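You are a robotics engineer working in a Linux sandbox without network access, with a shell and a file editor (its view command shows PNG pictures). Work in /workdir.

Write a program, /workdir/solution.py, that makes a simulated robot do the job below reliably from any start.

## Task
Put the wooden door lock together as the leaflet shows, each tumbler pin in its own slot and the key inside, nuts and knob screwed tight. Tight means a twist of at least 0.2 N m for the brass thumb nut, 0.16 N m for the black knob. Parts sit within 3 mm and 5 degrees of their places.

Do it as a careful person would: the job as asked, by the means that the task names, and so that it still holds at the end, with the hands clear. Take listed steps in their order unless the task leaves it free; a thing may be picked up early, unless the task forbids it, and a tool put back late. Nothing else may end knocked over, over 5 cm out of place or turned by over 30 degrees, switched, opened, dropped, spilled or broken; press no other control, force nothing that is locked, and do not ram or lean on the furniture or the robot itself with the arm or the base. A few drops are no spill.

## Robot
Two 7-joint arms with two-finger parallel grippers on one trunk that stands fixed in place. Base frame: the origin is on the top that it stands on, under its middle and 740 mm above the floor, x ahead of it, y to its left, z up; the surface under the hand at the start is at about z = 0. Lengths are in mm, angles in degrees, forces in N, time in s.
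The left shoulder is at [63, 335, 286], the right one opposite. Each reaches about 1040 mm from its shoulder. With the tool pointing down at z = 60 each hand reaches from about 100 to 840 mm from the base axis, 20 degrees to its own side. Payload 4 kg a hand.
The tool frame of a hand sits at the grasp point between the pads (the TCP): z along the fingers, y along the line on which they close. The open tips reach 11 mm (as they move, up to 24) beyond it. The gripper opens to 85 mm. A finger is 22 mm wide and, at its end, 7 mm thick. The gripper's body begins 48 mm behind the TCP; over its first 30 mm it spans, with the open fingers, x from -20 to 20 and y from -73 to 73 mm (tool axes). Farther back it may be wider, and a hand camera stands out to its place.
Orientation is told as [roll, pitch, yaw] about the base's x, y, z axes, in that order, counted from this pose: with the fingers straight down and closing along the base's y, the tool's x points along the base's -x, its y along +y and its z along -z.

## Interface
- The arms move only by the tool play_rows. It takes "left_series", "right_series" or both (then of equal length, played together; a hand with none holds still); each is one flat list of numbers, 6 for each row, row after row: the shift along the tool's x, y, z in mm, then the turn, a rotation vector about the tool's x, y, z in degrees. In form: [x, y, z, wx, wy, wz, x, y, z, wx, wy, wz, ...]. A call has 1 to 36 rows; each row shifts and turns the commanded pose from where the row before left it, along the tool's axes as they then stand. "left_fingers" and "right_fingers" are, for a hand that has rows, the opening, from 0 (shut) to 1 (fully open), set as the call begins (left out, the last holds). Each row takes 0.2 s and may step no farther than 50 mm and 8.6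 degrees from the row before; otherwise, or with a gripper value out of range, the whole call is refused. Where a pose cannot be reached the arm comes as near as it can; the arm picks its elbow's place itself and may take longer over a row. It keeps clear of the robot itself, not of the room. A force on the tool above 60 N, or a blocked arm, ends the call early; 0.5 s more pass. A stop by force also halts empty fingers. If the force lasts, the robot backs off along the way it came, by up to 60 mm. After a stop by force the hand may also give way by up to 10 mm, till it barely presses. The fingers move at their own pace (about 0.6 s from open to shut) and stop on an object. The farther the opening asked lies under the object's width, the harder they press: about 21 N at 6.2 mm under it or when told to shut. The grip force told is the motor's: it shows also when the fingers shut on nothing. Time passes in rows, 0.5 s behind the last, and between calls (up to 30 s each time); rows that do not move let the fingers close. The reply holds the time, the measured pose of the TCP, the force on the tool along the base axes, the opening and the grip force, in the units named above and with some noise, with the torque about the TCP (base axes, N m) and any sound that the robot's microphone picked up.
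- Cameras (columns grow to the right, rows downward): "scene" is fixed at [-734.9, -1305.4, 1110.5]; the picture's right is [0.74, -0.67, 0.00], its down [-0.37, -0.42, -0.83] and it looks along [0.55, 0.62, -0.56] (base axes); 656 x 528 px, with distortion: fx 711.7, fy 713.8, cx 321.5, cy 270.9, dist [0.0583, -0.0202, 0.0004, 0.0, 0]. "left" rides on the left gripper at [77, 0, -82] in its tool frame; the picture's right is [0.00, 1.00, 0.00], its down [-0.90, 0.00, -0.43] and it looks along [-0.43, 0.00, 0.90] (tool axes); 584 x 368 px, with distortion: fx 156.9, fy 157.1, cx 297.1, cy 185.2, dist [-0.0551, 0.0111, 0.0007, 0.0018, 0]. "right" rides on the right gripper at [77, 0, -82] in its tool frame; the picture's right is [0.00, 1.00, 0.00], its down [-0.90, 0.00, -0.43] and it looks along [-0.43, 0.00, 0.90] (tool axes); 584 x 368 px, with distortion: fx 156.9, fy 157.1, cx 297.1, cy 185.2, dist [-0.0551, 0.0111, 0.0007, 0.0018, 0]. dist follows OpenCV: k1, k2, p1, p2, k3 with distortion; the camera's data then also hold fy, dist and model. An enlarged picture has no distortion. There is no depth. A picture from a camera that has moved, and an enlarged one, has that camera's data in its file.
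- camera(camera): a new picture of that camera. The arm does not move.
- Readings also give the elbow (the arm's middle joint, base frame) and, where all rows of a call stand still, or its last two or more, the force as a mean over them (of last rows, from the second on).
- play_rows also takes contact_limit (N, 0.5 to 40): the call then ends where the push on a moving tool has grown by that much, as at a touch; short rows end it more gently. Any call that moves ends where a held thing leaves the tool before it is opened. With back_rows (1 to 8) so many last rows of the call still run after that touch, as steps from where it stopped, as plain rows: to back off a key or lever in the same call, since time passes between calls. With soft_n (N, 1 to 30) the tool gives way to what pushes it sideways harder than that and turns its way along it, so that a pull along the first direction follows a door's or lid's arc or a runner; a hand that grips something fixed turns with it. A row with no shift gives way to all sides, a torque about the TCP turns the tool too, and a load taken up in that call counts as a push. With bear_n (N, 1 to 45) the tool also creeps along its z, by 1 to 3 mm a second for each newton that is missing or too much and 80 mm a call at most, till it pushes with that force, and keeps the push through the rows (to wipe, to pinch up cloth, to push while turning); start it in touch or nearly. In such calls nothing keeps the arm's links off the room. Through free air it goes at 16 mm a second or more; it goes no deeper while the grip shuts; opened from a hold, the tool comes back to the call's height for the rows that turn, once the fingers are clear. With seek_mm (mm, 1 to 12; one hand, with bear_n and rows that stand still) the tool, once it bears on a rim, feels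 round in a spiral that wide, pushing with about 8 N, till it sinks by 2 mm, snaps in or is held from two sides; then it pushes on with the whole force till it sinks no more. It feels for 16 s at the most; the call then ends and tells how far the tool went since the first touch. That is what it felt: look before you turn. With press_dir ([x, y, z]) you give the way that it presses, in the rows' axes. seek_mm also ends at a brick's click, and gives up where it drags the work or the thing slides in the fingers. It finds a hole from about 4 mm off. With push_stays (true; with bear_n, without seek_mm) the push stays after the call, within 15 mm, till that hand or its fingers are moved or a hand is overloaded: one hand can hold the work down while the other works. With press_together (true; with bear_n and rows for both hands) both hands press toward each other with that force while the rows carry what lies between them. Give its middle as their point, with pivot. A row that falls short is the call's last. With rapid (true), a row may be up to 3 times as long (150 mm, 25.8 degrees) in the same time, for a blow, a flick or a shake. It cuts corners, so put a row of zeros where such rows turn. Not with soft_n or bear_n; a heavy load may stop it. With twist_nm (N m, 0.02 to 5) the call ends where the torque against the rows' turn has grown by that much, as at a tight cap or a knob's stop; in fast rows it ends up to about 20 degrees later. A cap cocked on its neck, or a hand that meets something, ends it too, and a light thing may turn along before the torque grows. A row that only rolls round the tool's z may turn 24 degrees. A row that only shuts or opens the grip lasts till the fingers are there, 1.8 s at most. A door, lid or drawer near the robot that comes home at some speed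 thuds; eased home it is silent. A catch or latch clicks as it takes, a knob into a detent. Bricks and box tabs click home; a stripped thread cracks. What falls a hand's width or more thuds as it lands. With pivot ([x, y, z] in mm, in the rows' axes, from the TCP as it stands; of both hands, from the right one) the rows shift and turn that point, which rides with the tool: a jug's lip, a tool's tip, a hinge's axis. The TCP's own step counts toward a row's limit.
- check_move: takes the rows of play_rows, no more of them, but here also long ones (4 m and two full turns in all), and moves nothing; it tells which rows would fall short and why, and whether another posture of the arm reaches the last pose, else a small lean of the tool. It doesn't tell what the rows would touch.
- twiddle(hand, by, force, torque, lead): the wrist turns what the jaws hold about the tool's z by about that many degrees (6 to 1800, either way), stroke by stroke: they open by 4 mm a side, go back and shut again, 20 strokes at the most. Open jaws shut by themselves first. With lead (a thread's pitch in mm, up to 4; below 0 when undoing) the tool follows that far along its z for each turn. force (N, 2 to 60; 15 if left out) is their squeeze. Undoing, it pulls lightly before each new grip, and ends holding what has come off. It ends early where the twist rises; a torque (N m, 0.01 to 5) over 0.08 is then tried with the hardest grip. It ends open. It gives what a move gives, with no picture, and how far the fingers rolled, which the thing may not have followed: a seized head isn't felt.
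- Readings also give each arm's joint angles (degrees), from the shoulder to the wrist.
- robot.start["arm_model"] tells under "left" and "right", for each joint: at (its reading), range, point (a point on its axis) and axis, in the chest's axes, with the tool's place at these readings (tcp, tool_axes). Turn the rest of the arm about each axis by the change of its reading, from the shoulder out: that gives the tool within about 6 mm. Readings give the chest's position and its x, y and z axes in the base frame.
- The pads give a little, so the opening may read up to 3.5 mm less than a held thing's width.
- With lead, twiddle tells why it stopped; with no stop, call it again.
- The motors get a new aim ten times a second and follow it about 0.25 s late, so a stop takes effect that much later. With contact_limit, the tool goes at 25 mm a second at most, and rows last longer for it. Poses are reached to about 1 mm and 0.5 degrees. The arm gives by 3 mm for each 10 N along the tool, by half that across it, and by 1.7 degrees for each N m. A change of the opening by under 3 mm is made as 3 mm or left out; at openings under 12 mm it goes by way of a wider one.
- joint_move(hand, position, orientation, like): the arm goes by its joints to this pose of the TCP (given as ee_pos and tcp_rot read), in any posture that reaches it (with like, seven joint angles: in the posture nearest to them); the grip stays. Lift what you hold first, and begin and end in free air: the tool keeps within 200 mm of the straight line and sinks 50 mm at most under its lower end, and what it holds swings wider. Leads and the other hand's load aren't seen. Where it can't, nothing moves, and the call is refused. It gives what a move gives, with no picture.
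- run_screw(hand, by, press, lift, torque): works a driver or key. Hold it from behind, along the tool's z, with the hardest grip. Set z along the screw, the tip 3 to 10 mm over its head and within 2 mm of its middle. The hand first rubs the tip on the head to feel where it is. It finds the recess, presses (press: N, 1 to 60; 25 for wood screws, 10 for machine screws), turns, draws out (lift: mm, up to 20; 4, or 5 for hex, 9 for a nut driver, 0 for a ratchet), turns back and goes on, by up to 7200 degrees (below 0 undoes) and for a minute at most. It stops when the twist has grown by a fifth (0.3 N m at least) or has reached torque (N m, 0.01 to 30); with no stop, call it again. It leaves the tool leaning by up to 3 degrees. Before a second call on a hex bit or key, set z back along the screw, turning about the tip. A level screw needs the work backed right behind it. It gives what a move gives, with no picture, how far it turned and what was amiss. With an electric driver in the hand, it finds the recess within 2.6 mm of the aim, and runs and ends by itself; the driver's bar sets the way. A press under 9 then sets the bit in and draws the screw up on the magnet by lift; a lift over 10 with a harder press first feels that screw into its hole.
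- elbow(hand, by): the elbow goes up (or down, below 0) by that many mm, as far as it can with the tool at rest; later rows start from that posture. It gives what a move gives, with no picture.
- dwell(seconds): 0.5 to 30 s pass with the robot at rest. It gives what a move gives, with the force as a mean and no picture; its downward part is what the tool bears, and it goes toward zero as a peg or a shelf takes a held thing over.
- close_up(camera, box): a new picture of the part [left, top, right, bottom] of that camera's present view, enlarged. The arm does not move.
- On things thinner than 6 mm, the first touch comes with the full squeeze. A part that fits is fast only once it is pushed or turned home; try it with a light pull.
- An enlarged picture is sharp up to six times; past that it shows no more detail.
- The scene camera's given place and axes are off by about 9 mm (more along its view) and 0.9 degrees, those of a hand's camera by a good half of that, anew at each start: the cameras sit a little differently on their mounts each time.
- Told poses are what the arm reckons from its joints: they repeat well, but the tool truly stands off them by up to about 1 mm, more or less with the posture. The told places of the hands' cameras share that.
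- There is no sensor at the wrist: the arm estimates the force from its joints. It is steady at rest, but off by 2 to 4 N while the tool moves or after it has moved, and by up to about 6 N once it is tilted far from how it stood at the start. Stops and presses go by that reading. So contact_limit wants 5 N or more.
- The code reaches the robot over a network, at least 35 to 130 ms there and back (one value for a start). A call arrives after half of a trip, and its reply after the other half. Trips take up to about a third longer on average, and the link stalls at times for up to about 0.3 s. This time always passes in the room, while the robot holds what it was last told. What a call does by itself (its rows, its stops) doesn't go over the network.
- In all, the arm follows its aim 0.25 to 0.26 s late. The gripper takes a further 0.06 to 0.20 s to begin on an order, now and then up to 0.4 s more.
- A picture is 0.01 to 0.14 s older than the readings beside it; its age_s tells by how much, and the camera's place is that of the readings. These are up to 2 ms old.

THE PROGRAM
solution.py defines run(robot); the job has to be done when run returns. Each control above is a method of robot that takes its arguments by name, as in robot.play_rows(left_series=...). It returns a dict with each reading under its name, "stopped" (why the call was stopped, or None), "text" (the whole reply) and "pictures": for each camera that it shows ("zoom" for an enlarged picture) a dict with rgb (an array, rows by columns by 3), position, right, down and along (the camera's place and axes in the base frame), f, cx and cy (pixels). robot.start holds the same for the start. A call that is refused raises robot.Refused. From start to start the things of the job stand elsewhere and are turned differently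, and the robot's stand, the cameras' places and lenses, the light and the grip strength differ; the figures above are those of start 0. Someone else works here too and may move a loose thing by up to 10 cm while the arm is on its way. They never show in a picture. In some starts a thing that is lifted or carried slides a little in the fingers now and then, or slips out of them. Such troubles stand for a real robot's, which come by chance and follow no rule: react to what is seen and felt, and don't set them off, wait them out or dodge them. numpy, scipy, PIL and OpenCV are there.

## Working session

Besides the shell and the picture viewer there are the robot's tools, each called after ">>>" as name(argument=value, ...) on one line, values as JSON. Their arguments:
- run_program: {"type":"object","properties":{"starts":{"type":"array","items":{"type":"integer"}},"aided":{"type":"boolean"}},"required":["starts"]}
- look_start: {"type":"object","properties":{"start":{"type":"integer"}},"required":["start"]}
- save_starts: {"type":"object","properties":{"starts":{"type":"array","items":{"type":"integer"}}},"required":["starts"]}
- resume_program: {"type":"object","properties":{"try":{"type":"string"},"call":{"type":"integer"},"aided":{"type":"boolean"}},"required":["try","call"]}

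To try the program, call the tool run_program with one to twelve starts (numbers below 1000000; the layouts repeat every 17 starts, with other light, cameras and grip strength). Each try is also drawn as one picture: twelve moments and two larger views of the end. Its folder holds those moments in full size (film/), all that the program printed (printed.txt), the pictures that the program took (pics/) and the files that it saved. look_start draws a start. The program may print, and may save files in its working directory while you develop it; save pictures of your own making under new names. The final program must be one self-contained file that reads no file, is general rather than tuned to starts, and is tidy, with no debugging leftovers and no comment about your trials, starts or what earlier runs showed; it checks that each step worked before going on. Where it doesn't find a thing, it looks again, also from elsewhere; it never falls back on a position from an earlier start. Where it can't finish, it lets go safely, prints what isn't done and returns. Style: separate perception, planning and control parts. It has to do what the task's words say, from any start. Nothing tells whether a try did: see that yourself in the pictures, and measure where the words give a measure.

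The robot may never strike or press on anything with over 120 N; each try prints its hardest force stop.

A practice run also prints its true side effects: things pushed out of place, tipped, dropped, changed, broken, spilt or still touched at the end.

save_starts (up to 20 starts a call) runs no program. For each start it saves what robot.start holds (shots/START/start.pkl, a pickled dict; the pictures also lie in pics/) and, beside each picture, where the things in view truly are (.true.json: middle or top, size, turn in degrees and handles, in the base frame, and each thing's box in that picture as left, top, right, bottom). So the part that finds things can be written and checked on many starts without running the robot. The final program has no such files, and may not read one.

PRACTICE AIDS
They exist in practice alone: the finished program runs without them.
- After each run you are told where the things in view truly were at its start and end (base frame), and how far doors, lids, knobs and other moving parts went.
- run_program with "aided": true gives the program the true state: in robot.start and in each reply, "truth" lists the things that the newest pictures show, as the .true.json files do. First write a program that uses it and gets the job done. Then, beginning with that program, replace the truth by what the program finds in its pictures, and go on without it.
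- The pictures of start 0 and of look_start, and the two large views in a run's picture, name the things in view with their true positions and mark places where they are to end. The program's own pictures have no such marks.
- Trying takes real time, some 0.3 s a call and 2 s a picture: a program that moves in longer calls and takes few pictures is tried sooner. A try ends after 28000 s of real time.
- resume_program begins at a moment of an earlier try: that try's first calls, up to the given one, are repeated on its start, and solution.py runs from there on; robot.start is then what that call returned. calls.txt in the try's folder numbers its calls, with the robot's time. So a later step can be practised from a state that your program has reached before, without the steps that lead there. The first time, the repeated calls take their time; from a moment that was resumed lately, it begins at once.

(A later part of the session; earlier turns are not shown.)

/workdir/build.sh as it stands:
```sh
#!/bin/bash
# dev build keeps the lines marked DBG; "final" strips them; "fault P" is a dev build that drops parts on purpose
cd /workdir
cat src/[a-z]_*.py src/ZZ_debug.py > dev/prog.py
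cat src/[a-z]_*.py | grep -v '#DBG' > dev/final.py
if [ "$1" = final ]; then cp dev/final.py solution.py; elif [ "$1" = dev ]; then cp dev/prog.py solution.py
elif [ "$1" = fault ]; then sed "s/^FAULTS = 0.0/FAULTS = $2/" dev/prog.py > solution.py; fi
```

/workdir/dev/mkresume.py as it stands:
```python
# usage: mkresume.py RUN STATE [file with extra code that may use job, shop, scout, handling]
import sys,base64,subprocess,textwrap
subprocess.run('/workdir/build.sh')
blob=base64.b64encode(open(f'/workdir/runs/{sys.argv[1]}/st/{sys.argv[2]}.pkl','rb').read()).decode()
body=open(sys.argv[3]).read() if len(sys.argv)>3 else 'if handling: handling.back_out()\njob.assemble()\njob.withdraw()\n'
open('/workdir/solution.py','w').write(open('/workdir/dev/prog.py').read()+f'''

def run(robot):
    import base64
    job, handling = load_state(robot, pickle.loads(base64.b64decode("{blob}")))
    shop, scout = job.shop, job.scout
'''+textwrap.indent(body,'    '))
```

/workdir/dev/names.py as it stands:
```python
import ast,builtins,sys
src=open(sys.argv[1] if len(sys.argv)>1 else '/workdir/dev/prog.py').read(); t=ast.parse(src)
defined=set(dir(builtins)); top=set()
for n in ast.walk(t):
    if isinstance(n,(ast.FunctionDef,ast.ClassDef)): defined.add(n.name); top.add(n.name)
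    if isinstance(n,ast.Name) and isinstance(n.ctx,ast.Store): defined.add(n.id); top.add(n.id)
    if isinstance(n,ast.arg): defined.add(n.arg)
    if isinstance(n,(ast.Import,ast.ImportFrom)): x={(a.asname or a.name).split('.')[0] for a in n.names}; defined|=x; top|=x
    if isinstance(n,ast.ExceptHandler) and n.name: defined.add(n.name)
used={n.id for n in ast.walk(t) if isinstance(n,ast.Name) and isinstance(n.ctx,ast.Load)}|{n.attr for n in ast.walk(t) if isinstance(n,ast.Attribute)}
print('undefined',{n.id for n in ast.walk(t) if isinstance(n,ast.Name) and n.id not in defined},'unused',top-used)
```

```bash
cat /tmp/f0.txt /tmp/f1.txt | sed -e 's/ | /|/g' -e 's/front //g;s/yellow/y/;s/red pi/r/;s/cream /c/;s/black /b/' | cut -c1-260
```

```text
35  0.87/0.00 e1|bar 0.87/0.00 e1|key 0.89/0.00 e0|y 0.93/0.00 e0|r 0.91/0.00 e0|c 0.92/0.00 e1|b 0.83/0.29 e0|nut 0.95/0.00 e1|nut 0.93/0.77 e1|nut 0.94/0.77 e0|nut 0.77/0.49 e0|knob 0.91/0.00 e0 47
38  0.74/0.32 e2|bar 0.90/0.00 e0|key 0.72/0.43 e1|y 0.87/0.00 e0|r 0.78/0.43 e0|c 0.94/0.00 e1|b 0.60/0.39 e1|nut 0.93/0.77 e2|nut 0.82/0.81 e2|nut 0.81/0.77 e3|nut 0.77/0.41 e3|knob 0.75/0.31 e0 53
44  0.89/0.00 e2|bar 0.93/0.00 e3|key 0.78/0.47 e3|y 0.84/0.24 e1|r 0.96/0.00 e1|c 0.85/0.53 e1|b 0.75/0.41 e1|nut 0.94/0.78 e2|nut 0.90/0.78 e3|nut 0.93/0.78 e2|nut 0.78/0.40 e3|knob 0.84/0.32 e1 51
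0  0.86/0.00 e1|bar 0.92/0.00 e2|key 0.89/0.00 e1|y 0.88/0.00 e1|r 0.97/0.00 e0|c 0.90/0.00 e1|b 0.88/0.00 e1|nut 0.98/0.00 e1|nut 0.97/0.00 e0|nut 0.95/0.00 e1|nut 0.97/0.00 e1|knob 0.87/0.00 e0 46
22  0.71/0.38 e0|bar 0.91/0.00 e1|key 0.77/0.50 e1|y 0.78/0.29 e0|r 0.95/0.00 e1|c 0.85/0.51 e1|b 0.91/0.00 e1|nut 0.94/0.00 e1|nut 0.95/0.00 e1|nut 0.88/0.00 e0|nut 0.87/0.00 e0|knob 0.85/0.00 e2 50
28  0.67/0.30 e1|bar 0.91/0.00 e1|key 0.84/0.51 e1|y 0.82/0.23 e0|r 0.78/0.55 e1|c 0.79/0.52 e2|b 0.79/0.41 e1|nut 0.88/0.57 e0|nut 0.88/0.78 e1|nut 0.78/0.57 e1|nut 0.57/0.46 e1|knob 0.75/0.27 e1 53
52  0.91/0.00 e0|bar 0.87/0.00 e0|key 0.81/0.49 e2|y 0.95/0.00 e1|r 0.96/0.00 e1|c 0.92/0.00 e1|b 0.90/0.00 e1|nut 0.95/0.00 e0|nut 0.96/0.00 e1|nut 0.98/0.00 e0|nut 0.97/0.00 e1|knob 0.82/0.39 e0 47
58  0.78/0.29 e1|bar 0.90/0.00 e1|key 0.85/0.48 e0|y 0.83/0.20 e0|r 0.93/0.00 e1|c 0.94/0.00 e0|b 0.83/0.24 e0|nut 0.94/0.00 e1|nut 0.89/0.00 e1|nut 0.90/0.00 e1|nut 0.97/0.00 e0|knob 0.85/0.00 e0 53
60  0.64/0.37 e1|bar 0.92/0.00 e1|key 0.60/0.40 e2|y 0.71/0.34 e1|r 0.94/0.00 e1|c 0.88/0.00 e1|b 0.76/0.27 e0|nut 0.84/0.83 e1|nut 0.83/0.80 e1|nut 0.80/0.72 e1|nut 0.72/0.41 e1|knob 0.74/0.36 e0 53
65  0.89/0.00 e0|bar 0.85/0.57 e0|key 0.75/0.51 e0|y 0.85/0.00 e0|r 0.89/0.00 e0|c 0.95/0.00 e0|b 0.85/0.49 e1|nut 0.97/0.00 e1|nut 0.96/0.00 e1|nut 0.96/0.00 e0|nut 0.95/0.00 e1|knob 0.91/0.00 e0 52
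55  0.86/0.00 e1|bar 0.92/0.00 e1|key 0.76/0.45 e1|y 0.94/0.00 e1|r 0.89/0.00 e1|c 0.94/0.00 e1|b 0.83/0.48 e1|nut 0.91/0.00 e1|nut 0.94/0.00 e1|nut 0.96/0.00 e1|nut 0.93/0.00 e0|knob 0.85/0.00 e1 52
61  0.71/0.44 e1|bar 0.92/0.00 e0|key 0.84/0.49 e0|y 0.82/0.45 e0|r 0.95/0.00 e0|c 0.79/0.40 e1|b 0.84/0.30 e0|nut 0.88/0.79 e1|nut 0.89/0.79 e1|nut 0.92/0.79 e1|nut 0.79/0.40 e1|knob 0.78/0.46 e1 59
67  0.72/0.42 e1|bar 0.90/0.00 e1|key 0.56/0.38 e1|y 0.68/0.26 e1|r 0.84/0.27 e1|c 0.66/0.54 e1|b 0.82/0.32 e1|nut 0.87/0.72 e1|nut 0.72/0.63 e0|nut 0.63/0.59 e1|nut 0.59/0.48 e1|knob 0.86/0.00 e0 62
38  0.74/0.30 e1|bar 0.91/0.00 e0|key 0.71/0.42 e1|y 0.89/0.00 e1|r 0.78/0.35 e1|c 0.91/0.00 e2|b 0.63/0.31 e1|nut 0.93/0.78 e2|nut 0.83/0.81 e2|nut 0.81/0.78 e3|nut 0.78/0.43 e3|knob 0.83/0.29 e4 57
73  0.75/0.36 e1|bar 0.86/0.00 e0|key 0.66/0.43 e1|y 0.60/0.27 e0|r 0.80/0.45 e2|c 0.68/0.41 e2|b 0.77/0.38 e1|nut 0.85/0.77 e2|nut 0.77/0.63 e1|nut 0.63/0.59 e1|nut 0.59/0.40 e1|knob 0.73/0.45 e1 59
68  0.85/0.38 e1|bar 0.79/0.50 e1|key 0.68/0.42 e1|y 0.74/0.28 e1|r 0.93/0.00 e1|c 0.83/0.51 e1|b 0.85/0.32 e1|nut 0.95/0.00 e2|nut 0.90/0.71 e1|nut 0.90/0.71 e1|nut 0.71/0.35 e1|knob 0.88/0.00 e1 56
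73  0.68/0.38 e0|bar 0.84/0.52 e1|key 0.61/0.46 e1|y 0.63/0.28 e0|r 0.72/0.46 e0|c 0.72/0.40 e1|b 0.75/0.25 e0|nut 0.87/0.78 e1|nut 0.79/0.78 e0|nut 0.78/0.75 e2|nut 0.75/0.41 e1|knob 0.76/0.31 e1 57
79  0.65/0.35 e1|bar 0.91/0.00 e1|key 0.81/0.49 e3|y 0.74/0.39 e1|r 0.77/0.52 e1|c 0.77/0.48 e3|b 0.79/0.52 e1|nut 0.87/0.74 e2|nut 0.74/0.72 e1|nut 0.72/0.67 e1|nut 0.67/0.44 e0|knob 0.75/0.37 e2 52
36  0.90/0.00 e1|bar 0.94/0.00 e0|key 0.78/0.43 e1|y 0.83/0.46 e1|r 0.74/0.45 e0|c 0.75/0.35 e0|b 0.91/0.00 e0|nut 0.95/0.00 e1|nut 0.99/0.00 e1|nut 0.93/0.00 e1|nut 0.97/0.00 e1|knob 0.91/0.00 e0 48
40  0.81/0.44 e0|bar 0.86/0.00 e1|key 0.75/0.53 e0|y 0.83/0.28 e0|r 0.84/0.54 e1|c 0.96/0.00 e1|b 0.86/0.00 e1|nut 0.89/0.80 e0|nut 0.89/0.80 e1|nut 0.80/0.76 e1|nut 0.76/0.47 e0|knob 0.84/0.37 e1 54
50  0.78/0.31 e1|bar 0.92/0.00 e1|key 0.63/0.42 e2|y 0.84/0.30 e1|r 0.85/0.42 e2|c 0.92/0.00 e1|b 0.90/0.22 e1|nut 0.87/0.00 e3|nut 0.87/0.00 e2|nut 0.98/0.00 e2|nut 0.90/0.00 e1|knob 1.00/0.00 e2 50
20  0.91/0.00 e1|bar 0.90/0.00 e0|key 0.84/0.54 e1|y 0.80/0.28 e1|r 0.95/0.00 e1|c 1.00/0.00 e0|b 0.87/0.00 e0|nut 0.89/0.00 e1|nut 0.90/0.00 e0|nut 0.96/0.00 e0|nut 0.99/0.00 e1|knob 0.93/0.00 e0 53
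25  0.65/0.38 e1|bar 0.86/0.00 e2|key 0.72/0.43 e1|y 0.82/0.23 e0|r 0.93/0.00 e1|c 0.88/0.00 e1|b 0.84/0.45 e1|nut 0.89/0.00 e1|nut 0.89/0.00 e2|nut 0.85/0.00 e1|nut 0.82/0.37 e1|knob 0.86/0.00 e1 51
32  0.83/0.46 e2|bar 0.88/0.00 e3|key 0.83/0.46 e2|y 0.72/0.24 e0|r 0.93/0.00 e2|c 0.66/0.48 e2|b 0.72/0.28 e2|nut 1.00/0.00 e2|nut 0.96/0.00 e2|nut 0.91/0.00 e2|nut 0.79/0.55 e1|knob 0.86/0.00 e3 52
54  0.89/0.00 e0|bar 0.86/0.00 e1|key 0.75/0.45 e1|y 0.86/0.00 e1|r 0.94/0.00 e1|c 0.88/0.00 e1|b 0.81/0.33 e2|nut 0.96/0.00 e1|nut 0.97/0.00 e0|nut 0.88/0.00 e0|nut 0.93/0.00 e0|knob 0.86/0.00 e2 49
56  0.67/0.37 e1|bar 0.89/0.00 e2|key 0.77/0.53 e1|y 0.79/0.29 e1|r 0.91/0.00 e1|c 0.78/0.51 e1|b 0.86/0.00 e1|nut 0.88/0.00 e1|nut 0.93/0.00 e1|nut 0.88/0.00 e2|nut 0.83/0.49 e2|knob 0.80/0.39 e2 54
63  0.69/0.42 e1|bar 0.89/0.00 e2|key 0.81/0.56 e1|y 0.98/0.00 e2|r 0.93/0.00 e1|c 0.97/0.00 e1|b 0.83/0.39 e0|nut 0.97/0.00 e1|nut 0.93/0.00 e2|nut 0.96/0.00 e0|nut 0.91/0.00 e2|knob 0.46/0.40 e621 49
53  0.72/0.35 e1|bar 0.89/0.00 e1|key 0.83/0.49 e1|y 0.81/0.25 e1|r 0.91/0.00 e1|c 0.85/0.42 e0|b 0.75/0.25 e1|nut 0.93/0.84 e1|nut 0.84/0.80 e1|nut 0.80/0.76 e1|nut 0.76/0.32 e0|knob 0.76/0.35 e1 54
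57  0.86/0.00 e2|bar 0.86/0.00 e0|key 0.78/0.54 e1|y 0.91/0.00 e1|r 0.88/0.00 e1|c 0.93/0.00 e1|b 0.89/0.00 e2|nut 0.95/0.00 e1|nut 0.91/0.00 e1|nut 0.95/0.00 e1|nut 0.88/0.00 e1|knob 0.87/0.00 e1 54
66  0.74/0.36 e1|bar 0.92/0.00 e1|key 0.69/0.45 e0|y 0.78/0.17 e1|r 0.94/0.00 e0|c 0.73/0.35 e2|b 0.75/0.45 e0|nut 0.88/0.65 e1|nut 0.80/0.79 e1|nut 0.79/0.65 e1|nut 0.65/0.32 e1|knob 0.83/0.43 e1 61
0  0.85/0.39 e1|bar 0.89/0.00 e1|key 0.88/0.00 e1|y 0.82/0.32 e1|r 0.96/0.00 e1|c 0.85/0.51 e1|b 0.91/0.00 e1|nut 0.98/0.00 e0|nut 0.99/0.00 e1|nut 0.97/0.00 e1|nut 0.98/0.00 e0|knob 0.87/0.00 e2 52
61  0.81/0.38 e0|bar 0.91/0.00 e1|key 0.67/0.40 e1|y 0.78/0.18 e0|r 0.94/0.00 e0|c 0.81/0.39 e1|b 0.58/0.37 e1|nut 0.80/0.78 e1|nut 0.78/0.76 e1|nut 0.76/0.67 e1|nut 0.67/0.37 e0|knob 0.73/0.32 e0 58
38  0.74/0.32 e2|bar 0.91/0.00 e1|key 0.70/0.44 e1|y 0.85/0.00 e1|r 0.76/0.43 e1|c 0.92/0.00 e2|b 0.62/0.33 e1|nut 0.92/0.82 e2|nut 0.82/0.80 e2|nut 0.80/0.79 e2|nut 0.79/0.35 e2|knob 0.77/0.28 e1 57
70  0.81/0.33 e2|bar 0.90/0.00 e1|key 0.84/0.46 e1|y 0.79/0.23 e3|r 0.88/0.00 e2|c 0.82/0.48 e0|b 0.72/0.23 e2|nut 0.93/0.73 e2|nut 0.91/0.73 e3|nut 0.89/0.73 e3|nut 0.73/0.35 e1|knob 0.81/0.28 e2 55
76  0.70/0.43 e1|bar 0.89/0.00 e2|key 0.74/0.46 e1|y 0.79/0.45 e1|r 0.94/0.00 e0|c 0.91/0.00 e1|b 0.87/0.00 e4|nut 0.94/0.00 e1|nut 0.91/0.00 e2|nut 0.88/0.85 e1|nut 0.85/0.55 e1|knob 0.87/0.00 e2 55
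```

```bash
cd /workdir; python dev/mkresume.py 034_start73 0997; sed -n 995,1000p runs/034_start73/calls.txt | cut -c1-200
```

```text
995 1492.5 s play_rows
996 1493.6 s play_rows
997 1493.7 s close_up
998 1497.5 s joint_move
999 1498.7 s play_rows
1000 1498.9 s close_up
```

>>> resume_program(try="034_start73", call=997, aided=true)

```text
start 73: the program ran to its end; ended at 2473 s after 759 calls; force stops 0; side effects: none; picture: runs/035_start73/film.png
truly, at the start (base frame, mm): notched sliding bar middle [149.0, 89.0, 18.0], turned 90.0 degrees; red tumbler pin middle [299.0, 38.0, 12.0], turned -176.0 degrees; cream tumbler pin middle [222.0, -42.0, 12.0], turned -23.0 degrees; black tumbler pin middle [384.0, -185.0, 12.0], turned 50.0 degrees; yellow tumbler pin middle [296.0, 134.0, 12.0], turned -24.0 degrees; toothed wooden key middle [379.0, 18.0, 6.0], turned 98.0 degrees; lock front board middle [926.0, -122.0, 15.0], turned -6.0 degrees; brass thumb nut middle [625.0, 109.0, 7.0], turned -5.0 degrees; brass thumb nut middle [896.0, 213.0, 7.0], turned -31.0 degrees; brass thumb nut middle [559.0, 143.0, 7.0], turned -67.0 degrees; brass thumb nut middle [638.0, -153.0, 7.0], turned 159.0 degrees; black knob middle [-12.0, 122.0, 16.0], turned 67.0 degrees; lock leaflet middle [558.0, 312.0, 133.0], turned -2.0 degrees
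truly, at the end (base frame, mm): notched sliding bar middle [604.0, -35.0, 42.0], turned 0.0 degrees; red tumbler pin middle [545.0, 10.0, 36.0], turned 0.0 degrees; cream tumbler pin middle [575.0, 9.0, 36.0], turned -1.0 degrees; black tumbler pin middle [605.0, 10.0, 36.0], turned 0.0 degrees; yellow tumbler pin middle [635.0, 9.0, 36.0], turned -1.0 degrees; toothed wooden key middle [541.0, 8.0, 42.0], turned 0.0 degrees; lock front board middle [590.0, -4.0, 64.0], turned 0.0 degrees; brass thumb nut middle [678.0, -64.0, 68.0], turned -88.0 degrees; brass thumb nut middle [678.0, 54.0, 68.0], turned -77.0 degrees; brass thumb nut middle [502.0, 54.0, 69.0], turned -97.0 degrees; brass thumb nut middle [502.0, -64.0, 69.0], turned -58.0 degrees; black knob middle [734.0, -36.0, 64.0], turned -38.0 degrees; lock leaflet middle [558.0, 312.0, 133.0], turned -2.0 degrees
The nut is tight: 0.32 N m.
The knob is tight: 0.35 N m.
```

```bash
cd /workdir; grep -vE "felt|stroke|kept|play " runs/035_start73/log.txt | cut -c1-200 | head -40; for s in 38 70 76 68 79; do echo == $s; grep -E "GAUGE|CHECK (nut|knob)" runs/034_start$s/log.txt | awk '{ if ($3=="CHECK") print "--"; else printf "%s/%s/%s(%s) ", $4,$13,$9,$6 }' | rev | cut -c1-150 | rev; done; ls -la --time-style=full-iso runs/034_start*/film.png
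```

```text
 1535.3 #1015 lead nut [531.66 -397.18 -0.02 | 0.00 0.00 -0.14] 0.5 -> [530.51 -399.46 0.00 | 0.01 0.01 -0.14] 0.29 0.28
 1535.3 #1016 lead nut [581.44 -387.73 12.73 | -61.08 74.16 61.07] 0.49 -> [579.66 -387.72 12.69 | -55.06 77.28 55.03] 0.53 0.53
 1535.3 #1017 lead nut [577.70 -386.19 12.74 | -31.68 85.89 31.68] 0.47 -> [576.61 -385.43 12.68 | -23.61 87.73 23.61] 0.46 0.46
 1535.3 #1018 lead nut [587.61 -380.57 13.98 | -0.21 -179.99 0.01] 0.46 -> [586.79 -382.65 13.92 | -0.22 -179.99 0.01] 0.48 0.48
 1549.6 #1024 lead nut [578.59 -377.25 12.62 | 18.00 88.64 -18.02] 0.57 -> [579.45 -377.12 12.14 | 16.87 88.68 -16.92] 0.97 0.76
 1549.6 #1024 HUNT nut [585.96 -379.69 12.16 | 16.87 88.68 -16.92] 0.76 [{'centre': [586.0, -380.0, 12.0], 'yaw': -112.0, 'tilt': 90, 'foot_top_z': [-5.0, 29.0]}]
 1549.6 #1024 PLAN nut right relay tilt 30.0 (60, 0, np.float64(35.5), None) 25.37 45.5
 1564.1 #1027 resting nut [0.51 -0.43 -0.81 | -0.61 0.06 -0.00] 0.93
 1567.8 #1030 resting nut [0.75 0.11 -0.58 | 0.52 0.01 -0.00] 0.93
 1569.7 #1031 gripped 24.0 30.6
 1571.3 #1033 held nut [1.44 0.20 2.82 | -0.00 0.19 0.00] 1.0 24.0
 1571.3 #1033   way 4
 1583.8 #1038 held nut [0.18 0.07 -0.09 | -0.00 0.03 -0.00] 1.0 24.0
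 1595.2 #1045 resting nut [-0.86 -0.12 0.04 | 0.01 -0.03 -0.05] 1.0
 1595.2 #1045 PLAN nut right  tilt 25.0 (25, 0, np.float64(35.5), [120, 120]) 27.42 45.5
 1603.1 #1049 resting nut [-0.40 0.12 0.01 | -0.00 0.02 0.00] 0.92
 1607.5 #1052 resting nut [-0.10 0.14 -0.19 | -0.01 0.03 -0.01] 0.94
 1609.4 #1053 gripped 24.0 31.4
 1611.0 #1055 held nut [-0.11 0.14 0.03 | 0.00 -0.01 0.00] 0.97 24.0
 1617.0 #1058 held nut [-0.07 -0.01 0.05 | 0.01 -0.01 0.01] 1.0 24.0
 1617.0 #1059 lockfit [-0.27 -0.38 -0.23 | -0.02 -0.03 0.00] 0.9
 1617.0 #1059 off [-0.38 -0.48 30.58 | -0.22 -0.03 -0.09]
 1618.6 #1061 held nut [0.02 0.07 0.05 | -0.00 -0.00 -0.00] 0.97 24.0
 1618.6 #1062 lockfit [-0.19 -0.41 -0.36 | -0.02 -0.01 0.02] 0.92
 1618.6 #1062 off [0.25 0.19 14.53 | -0.21 -0.11 -0.11]
 1621.9 #1064 down True [0.13 0.43 7.43 | -0.12 -0.11 -0.15] [0.3, 0.8, 1.1]
 1621.9 #1065 held nut [-0.01 -0.02 0.04 | 0.00 -0.01 0.00] 0.97 24.0
 1621.9 #1065 seated [0.12 0.41 7.39 | -0.12 -0.13 -0.15]
 1671.8 #1103   home_in [-0.50 -1.45 -1.10 | -0.04 0.10 0.09]
 1686.5 #1119 GAUGE 0.028 nut 6.75 true yaw 47.0 z 74.0 peak 0.053
 1711.2 #1141 GAUGE -0.044 nut 6.39 true yaw -88.0 z 73.0 peak -0.016
 1738.2 #1163 GAUGE 0.000 nut 5.95 true yaw 106.0 z 73.0 peak 0.093
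 1763.5 #1185 GAUGE -0.012 nut 5.56 true yaw -33.0 z 73.0 peak 0.061
 1788.3 #1207 GAUGE 0.021 nut 5.21 true yaw -160.0 z 72.0 peak 0.074
 1813.1 #1229 GAUGE -0.018 nut 4.84 true yaw 69.0 z 72.0 peak 0.056
 1836.9 #1251 GAUGE -0.026 nut 4.53 true yaw -42.0 z 71.0 peak 0.025
 1861.5 #1273 GAUGE -0.016 nut 4.19 true yaw -168.0 z 71.0 peak 0.024
 1886.5 #1295 GAUGE 0.069 nut 3.81 true yaw 56.0 z 71.0 peak 0.133
 1910.6 #1317 GAUGE -0.014 nut 3.49 true yaw -56.0 z 70.0 peak 0.042
 1936.3 #1339 GAUGE -0.039 nut 3.08 true yaw 159.0 z 70.0 peak -0.013
== 38
== 70
== 76
== 68
== 79
-rw-r--r-- 1 agent agent 1625589 1970-01-01 00:00:00.000000000 +0000 runs/034_start38/film.png
-rw-r--r-- 1 agent agent 1651477 1970-01-01 00:00:00.000000000 +0000 runs/034_start68/film.png
-rw-r--r-- 1 agent agent 1652270 1970-01-01 00:00:00.000000000 +0000 runs/034_start70/film.png
-rw-r--r-- 1 agent agent 1598991 1970-01-01 00:00:00.000000000 +0000 runs/034_start73/film.png
-rw-r--r-- 1 agent agent 1637960 1970-01-01 00:00:00.000000000 +0000 runs/034_start76/film.png
-rw-r--r-- 1 agent agent 1603431 1970-01-01 00:00:00.000000000 +0000 runs/034_start79/film.pngbash: rev: command not found
bash: rev: command not found
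bash: rev: command not found
bash: rev: command not found
bash: rev: command not found
bash: rev: command not found
bash: rev: command not found
bash: rev: command not found
bash: rev: command not found
bash: rev: command not found
```

```bash
cd /workdir; cat > dev/t_g2.py <<'EOF'
import sys,glob
for f in sorted(glob.glob(f'/workdir/runs/{sys.argv[1]}*/log.txt')):
    print('==',f.split('/')[-2]); row=[]; grip=0
    for l in open(f):
        w=l.split()
        if 'gripped' in l: grip=w[-1]
        if 'GAUGE' in l: row.append(f"{w[3]}/{w[-1]}/y{w[8] if len(w)>9 else '?'}/h{w[5]}")
        if 'CHECK nut' in l or 'CHECK knob' in l: print(' ',w[3],grip,len(row),' '.join(row[-5:]),'dz',w[6]); row=[]
EOF
python dev/t_g2.py 034; python dev/t_g2.py 035
```

```text
== 034_start38
  nut 22.7 3 0.162/0.293/y62.0/h0.3 0.160/0.234/y61.0/h0.3 0.180/0.240/y60.0/h0.3 dz -0.34
  nut 22.6 4 0.033/0.078/y-161.0/h5.23 0.303/0.417/y21.0/h0.58 0.254/0.414/y20.0/h0.58 0.210/0.361/y19.0/h0.58 dz 0.84
  nut 23.0 3 0.179/0.276/y156.0/h1.85 0.175/0.360/y155.0/h1.85 0.173/0.298/y154.0/h1.85 dz 0.09
  nut 22.6 9 0.021/0.082/y-154.0/h1.57 0.016/0.037/y15.0/h1.04 0.173/0.287/y53.0/h0.01 0.135/0.296/y52.0/h0.01 0.164/0.208/y51.0/h0.01 dz -0.46
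  knob 22.7 3 0.252/0.288/y-88.0/h0.83 0.224/0.245/y-88.0/h0.83 0.253/0.315/y-88.0/h0.83 dz 0.15
== 034_start68
  nut 30.2 5 0.099/0.179/y-54.0/h0.54 0.071/0.186/y-175.0/h0.2 0.246/0.396/y-13.0/h-0.43 0.219/0.461/y-14.0/h-0.43 0.210/0.444/y-15.0/h-0.43 dz -0.55
  nut 31.2 5 0.059/0.119/y-21.0/h4.82 0.108/0.285/y-30.0/h0.84 0.260/0.453/y-37.0/h0.7 0.219/0.364/y-38.0/h0.7 0.214/0.378/y-39.0/h0.7 dz 0.49
  nut 31.1 6 0.014/0.033/y-143.0/h-0.0 -0.031/0.024/y116.0/h-0.33 0.140/0.283/y-75.0/h-1.06 0.188/0.331/y-76.0/h-1.06 0.119/0.221/y-77.0/h-1.06 dz -0.02
  nut 30.8 10 0.001/0.058/y-9.0/h3.36 0.063/0.135/y12.0/h1.33 0.341/0.536/y126.0/h0.5 0.282/0.469/y124.0/h0.5 0.165/0.369/y124.0/h0.5 dz 0.09
  knob 30.7 4 -0.018/0.001/y-30.0/h3.79 0.252/0.336/y-34.0/h1.65 0.145/0.173/y-34.0/h1.65 0.176/0.211/y-34.0/h1.65 dz 0.50
== 034_start70
  nut 29.8 3 0.142/0.352/y-138.0/h-0.63 0.123/0.310/y-139.0/h-0.63 0.111/0.340/y-139.0/h-0.63 dz -0.56
  nut 29.4 3 0.157/0.281/y-22.0/h-0.41 0.177/0.331/y-24.0/h-0.41 0.131/0.290/y-25.0/h-0.41 dz -0.15
  nut 29.8 4 -0.006/0.015/y-38.0/h-0.33 0.145/0.330/y127.0/h-1.03 0.161/0.316/y126.0/h-1.03 0.184/0.341/y125.0/h-1.03 dz -0.62
  nut 29.8 3 0.140/0.273/y-127.0/h-0.32 0.131/0.251/y-131.0/h-0.32 0.164/0.343/y-132.0/h-0.32 dz 0.03
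  knob 29.6 3 0.218/0.280/y101.0/h0.74 0.180/0.222/y101.0/h0.74 0.238/0.282/y101.0/h0.74 dz 0.50
== 034_start73
  nut 30.5 4 0.020/0.039/y-10.0/h-0.17 0.276/0.449/y-95.0/h-0.51 0.208/0.334/y-96.0/h-0.51 0.207/0.339/y-98.0/h-0.51 dz -0.64
  nut 30.8 13 0.051/0.079/y-169.0/h1.32 0.039/0.078/y59.0/h0.95 0.229/0.463/y-85.0/h0.38 0.209/0.464/y-87.0/h0.38 0.234/0.427/y-88.0/h0.38 dz 0.48
  nut 30.8 3 0.205/0.381/y-74.0/h1.3 0.223/0.296/y-75.0/h1.3 0.219/0.291/y-77.0/h1.3 dz 0.85
== 034_start76
  nut 22.6 3 0.134/0.298/y20.0/h-0.5 0.174/0.354/y19.0/h-0.5 0.122/0.211/y18.0/h-0.5 dz 0.33
  nut 22.1 3 0.193/0.366/y178.0/h-0.05 0.111/0.228/y177.0/h-0.05 0.178/0.222/y176.0/h-0.05 dz 1.05
  nut 22.9 8 0.139/0.310/y-96.0/h-0.64 0.103/0.272/y-96.0/h-0.64 0.137/0.243/y-97.0/h-0.86 0.237/0.345/y-97.0/h-0.86 0.172/0.327/y-98.0/h-0.86 dz 0.18
  nut 22.8 4 0.063/0.128/y-151.0/h1.57 0.111/0.285/y-168.0/h-0.57 0.170/0.237/y-169.0/h-0.57 0.116/0.241/y-170.0/h-0.57 dz 0.06
  knob 22.8 5 0.092/0.178/y-65.0/h3.43 0.069/0.100/y125.0/h1.96 0.367/0.514/y124.0/h-0.17 0.302/0.379/y124.0/h-0.17 0.296/0.393/y124.0/h-0.17 dz -1.16
== 034_start79
  nut 36.2 4 0.034/0.067/y110.0/h-0.52 0.215/0.315/y-5.0/h-1.01 0.275/0.401/y-7.0/h-1.01 0.223/0.430/y-8.0/h-1.01 dz -0.27
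  nut 36.3 4 0.016/0.051/y14.0/h2.8 0.282/0.477/y35.0/h0.81 0.252/0.472/y34.0/h0.81 0.244/0.504/y33.0/h0.81 dz 0.70
  nut 35.8 5 0.019/0.045/y171.0/h-0.01 0.036/0.067/y-100.0/h-0.81 0.332/0.532/y157.0/h-1.23 0.231/0.428/y156.0/h-1.23 0.263/0.433/y154.0/h-1.23 dz -0.76
  nut 35.9 4 -0.003/0.048/y79.0/h2.73 0.153/0.269/y-143.0/h-0.07 0.217/0.348/y-148.0/h-0.07 0.321/0.515/y-150.0/h-0.07 dz 0.42
  knob 36.0 3 0.309/0.376/y86.0/h0.96 0.275/0.334/y86.0/h0.96 0.262/0.321/y86.0/h0.96 dz 0.90
== 035_start73
  nut 31.4 18 0.001/0.028/y125.0/h1.99 0.044/0.128/y21.0/h1.69 0.216/0.271/y-53.0/h1.35 0.207/0.350/y-57.0/h1.35 0.191/0.347/y-58.0/h1.35 dz 0.71
  knob 30.6 7 0.031/0.063/y-60.0/h4.02 0.063/0.108/y84.0/h2.42 0.298/0.389/y-38.0/h1.0 0.310/0.343/y-38.0/h1.0 0.245/0.313/y-38.0/h1.0 dz -1.13
```

```bash
cd /workdir; ./build.sh final; python dev/names.py dev/final.py; grep -nE "DBG|note\(|keep\(|truth|inject|pickle|open\(|start ?[0-9]" solution.py; awk 'length>120' solution.py | wc -l; wc -l solution.py; grep -n "#" solution.py | grep -v "====" ; python -m pyflakes solution.py 2>&1 | head
```

```text
undefined set() unused {'_', 'run'}
0
2475 solution.py
23:# Geometry and models
257:# A grip on an upright part: where the fingers go, the headings of their closing line, the width
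258:# there, and the height of their tips.
260:# A grip for a part that lies any way up: its closing line, its width, and points of the faces it takes.
262:# A kind of part. `turns` leave it looking the same, and `rests` are the ways it can lie, upright first.
263:# `landings` are the ways to set it down, the best first; from an unsteady one it falls into the nearest rest.
264:# Its tint is how it differs from the bench in log brightness, red over green and green over blue:
265:# the usual values and how far they stray.
267:# A part's place in the lock's frame, the height at which its underside enters, its thread if it has
268:# one, and its step in the leaflet.
270:# A thread's pitch, and the twist in N m from which it counts as tight.
355:# Two corners of the bench that the lock's base is fixed to, in the lock's frame. Beyond the first is the floor.
400:# Perception
1070:# Planning
1084:# A way for a hand to get at a part: the part's pose, the tool's pose on it, how far the fingers open,
1085:# the height and posture from which the tool comes down, and how far it can turn the part to each side.
1087:# A move of a part by one hand, to its seat or, if that is None, to another place on the bench.
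1088:# With no `put`, the part is only turned where it lies.
1593:# Control
1841:# The job
python3.13: No module named pyflakes
```

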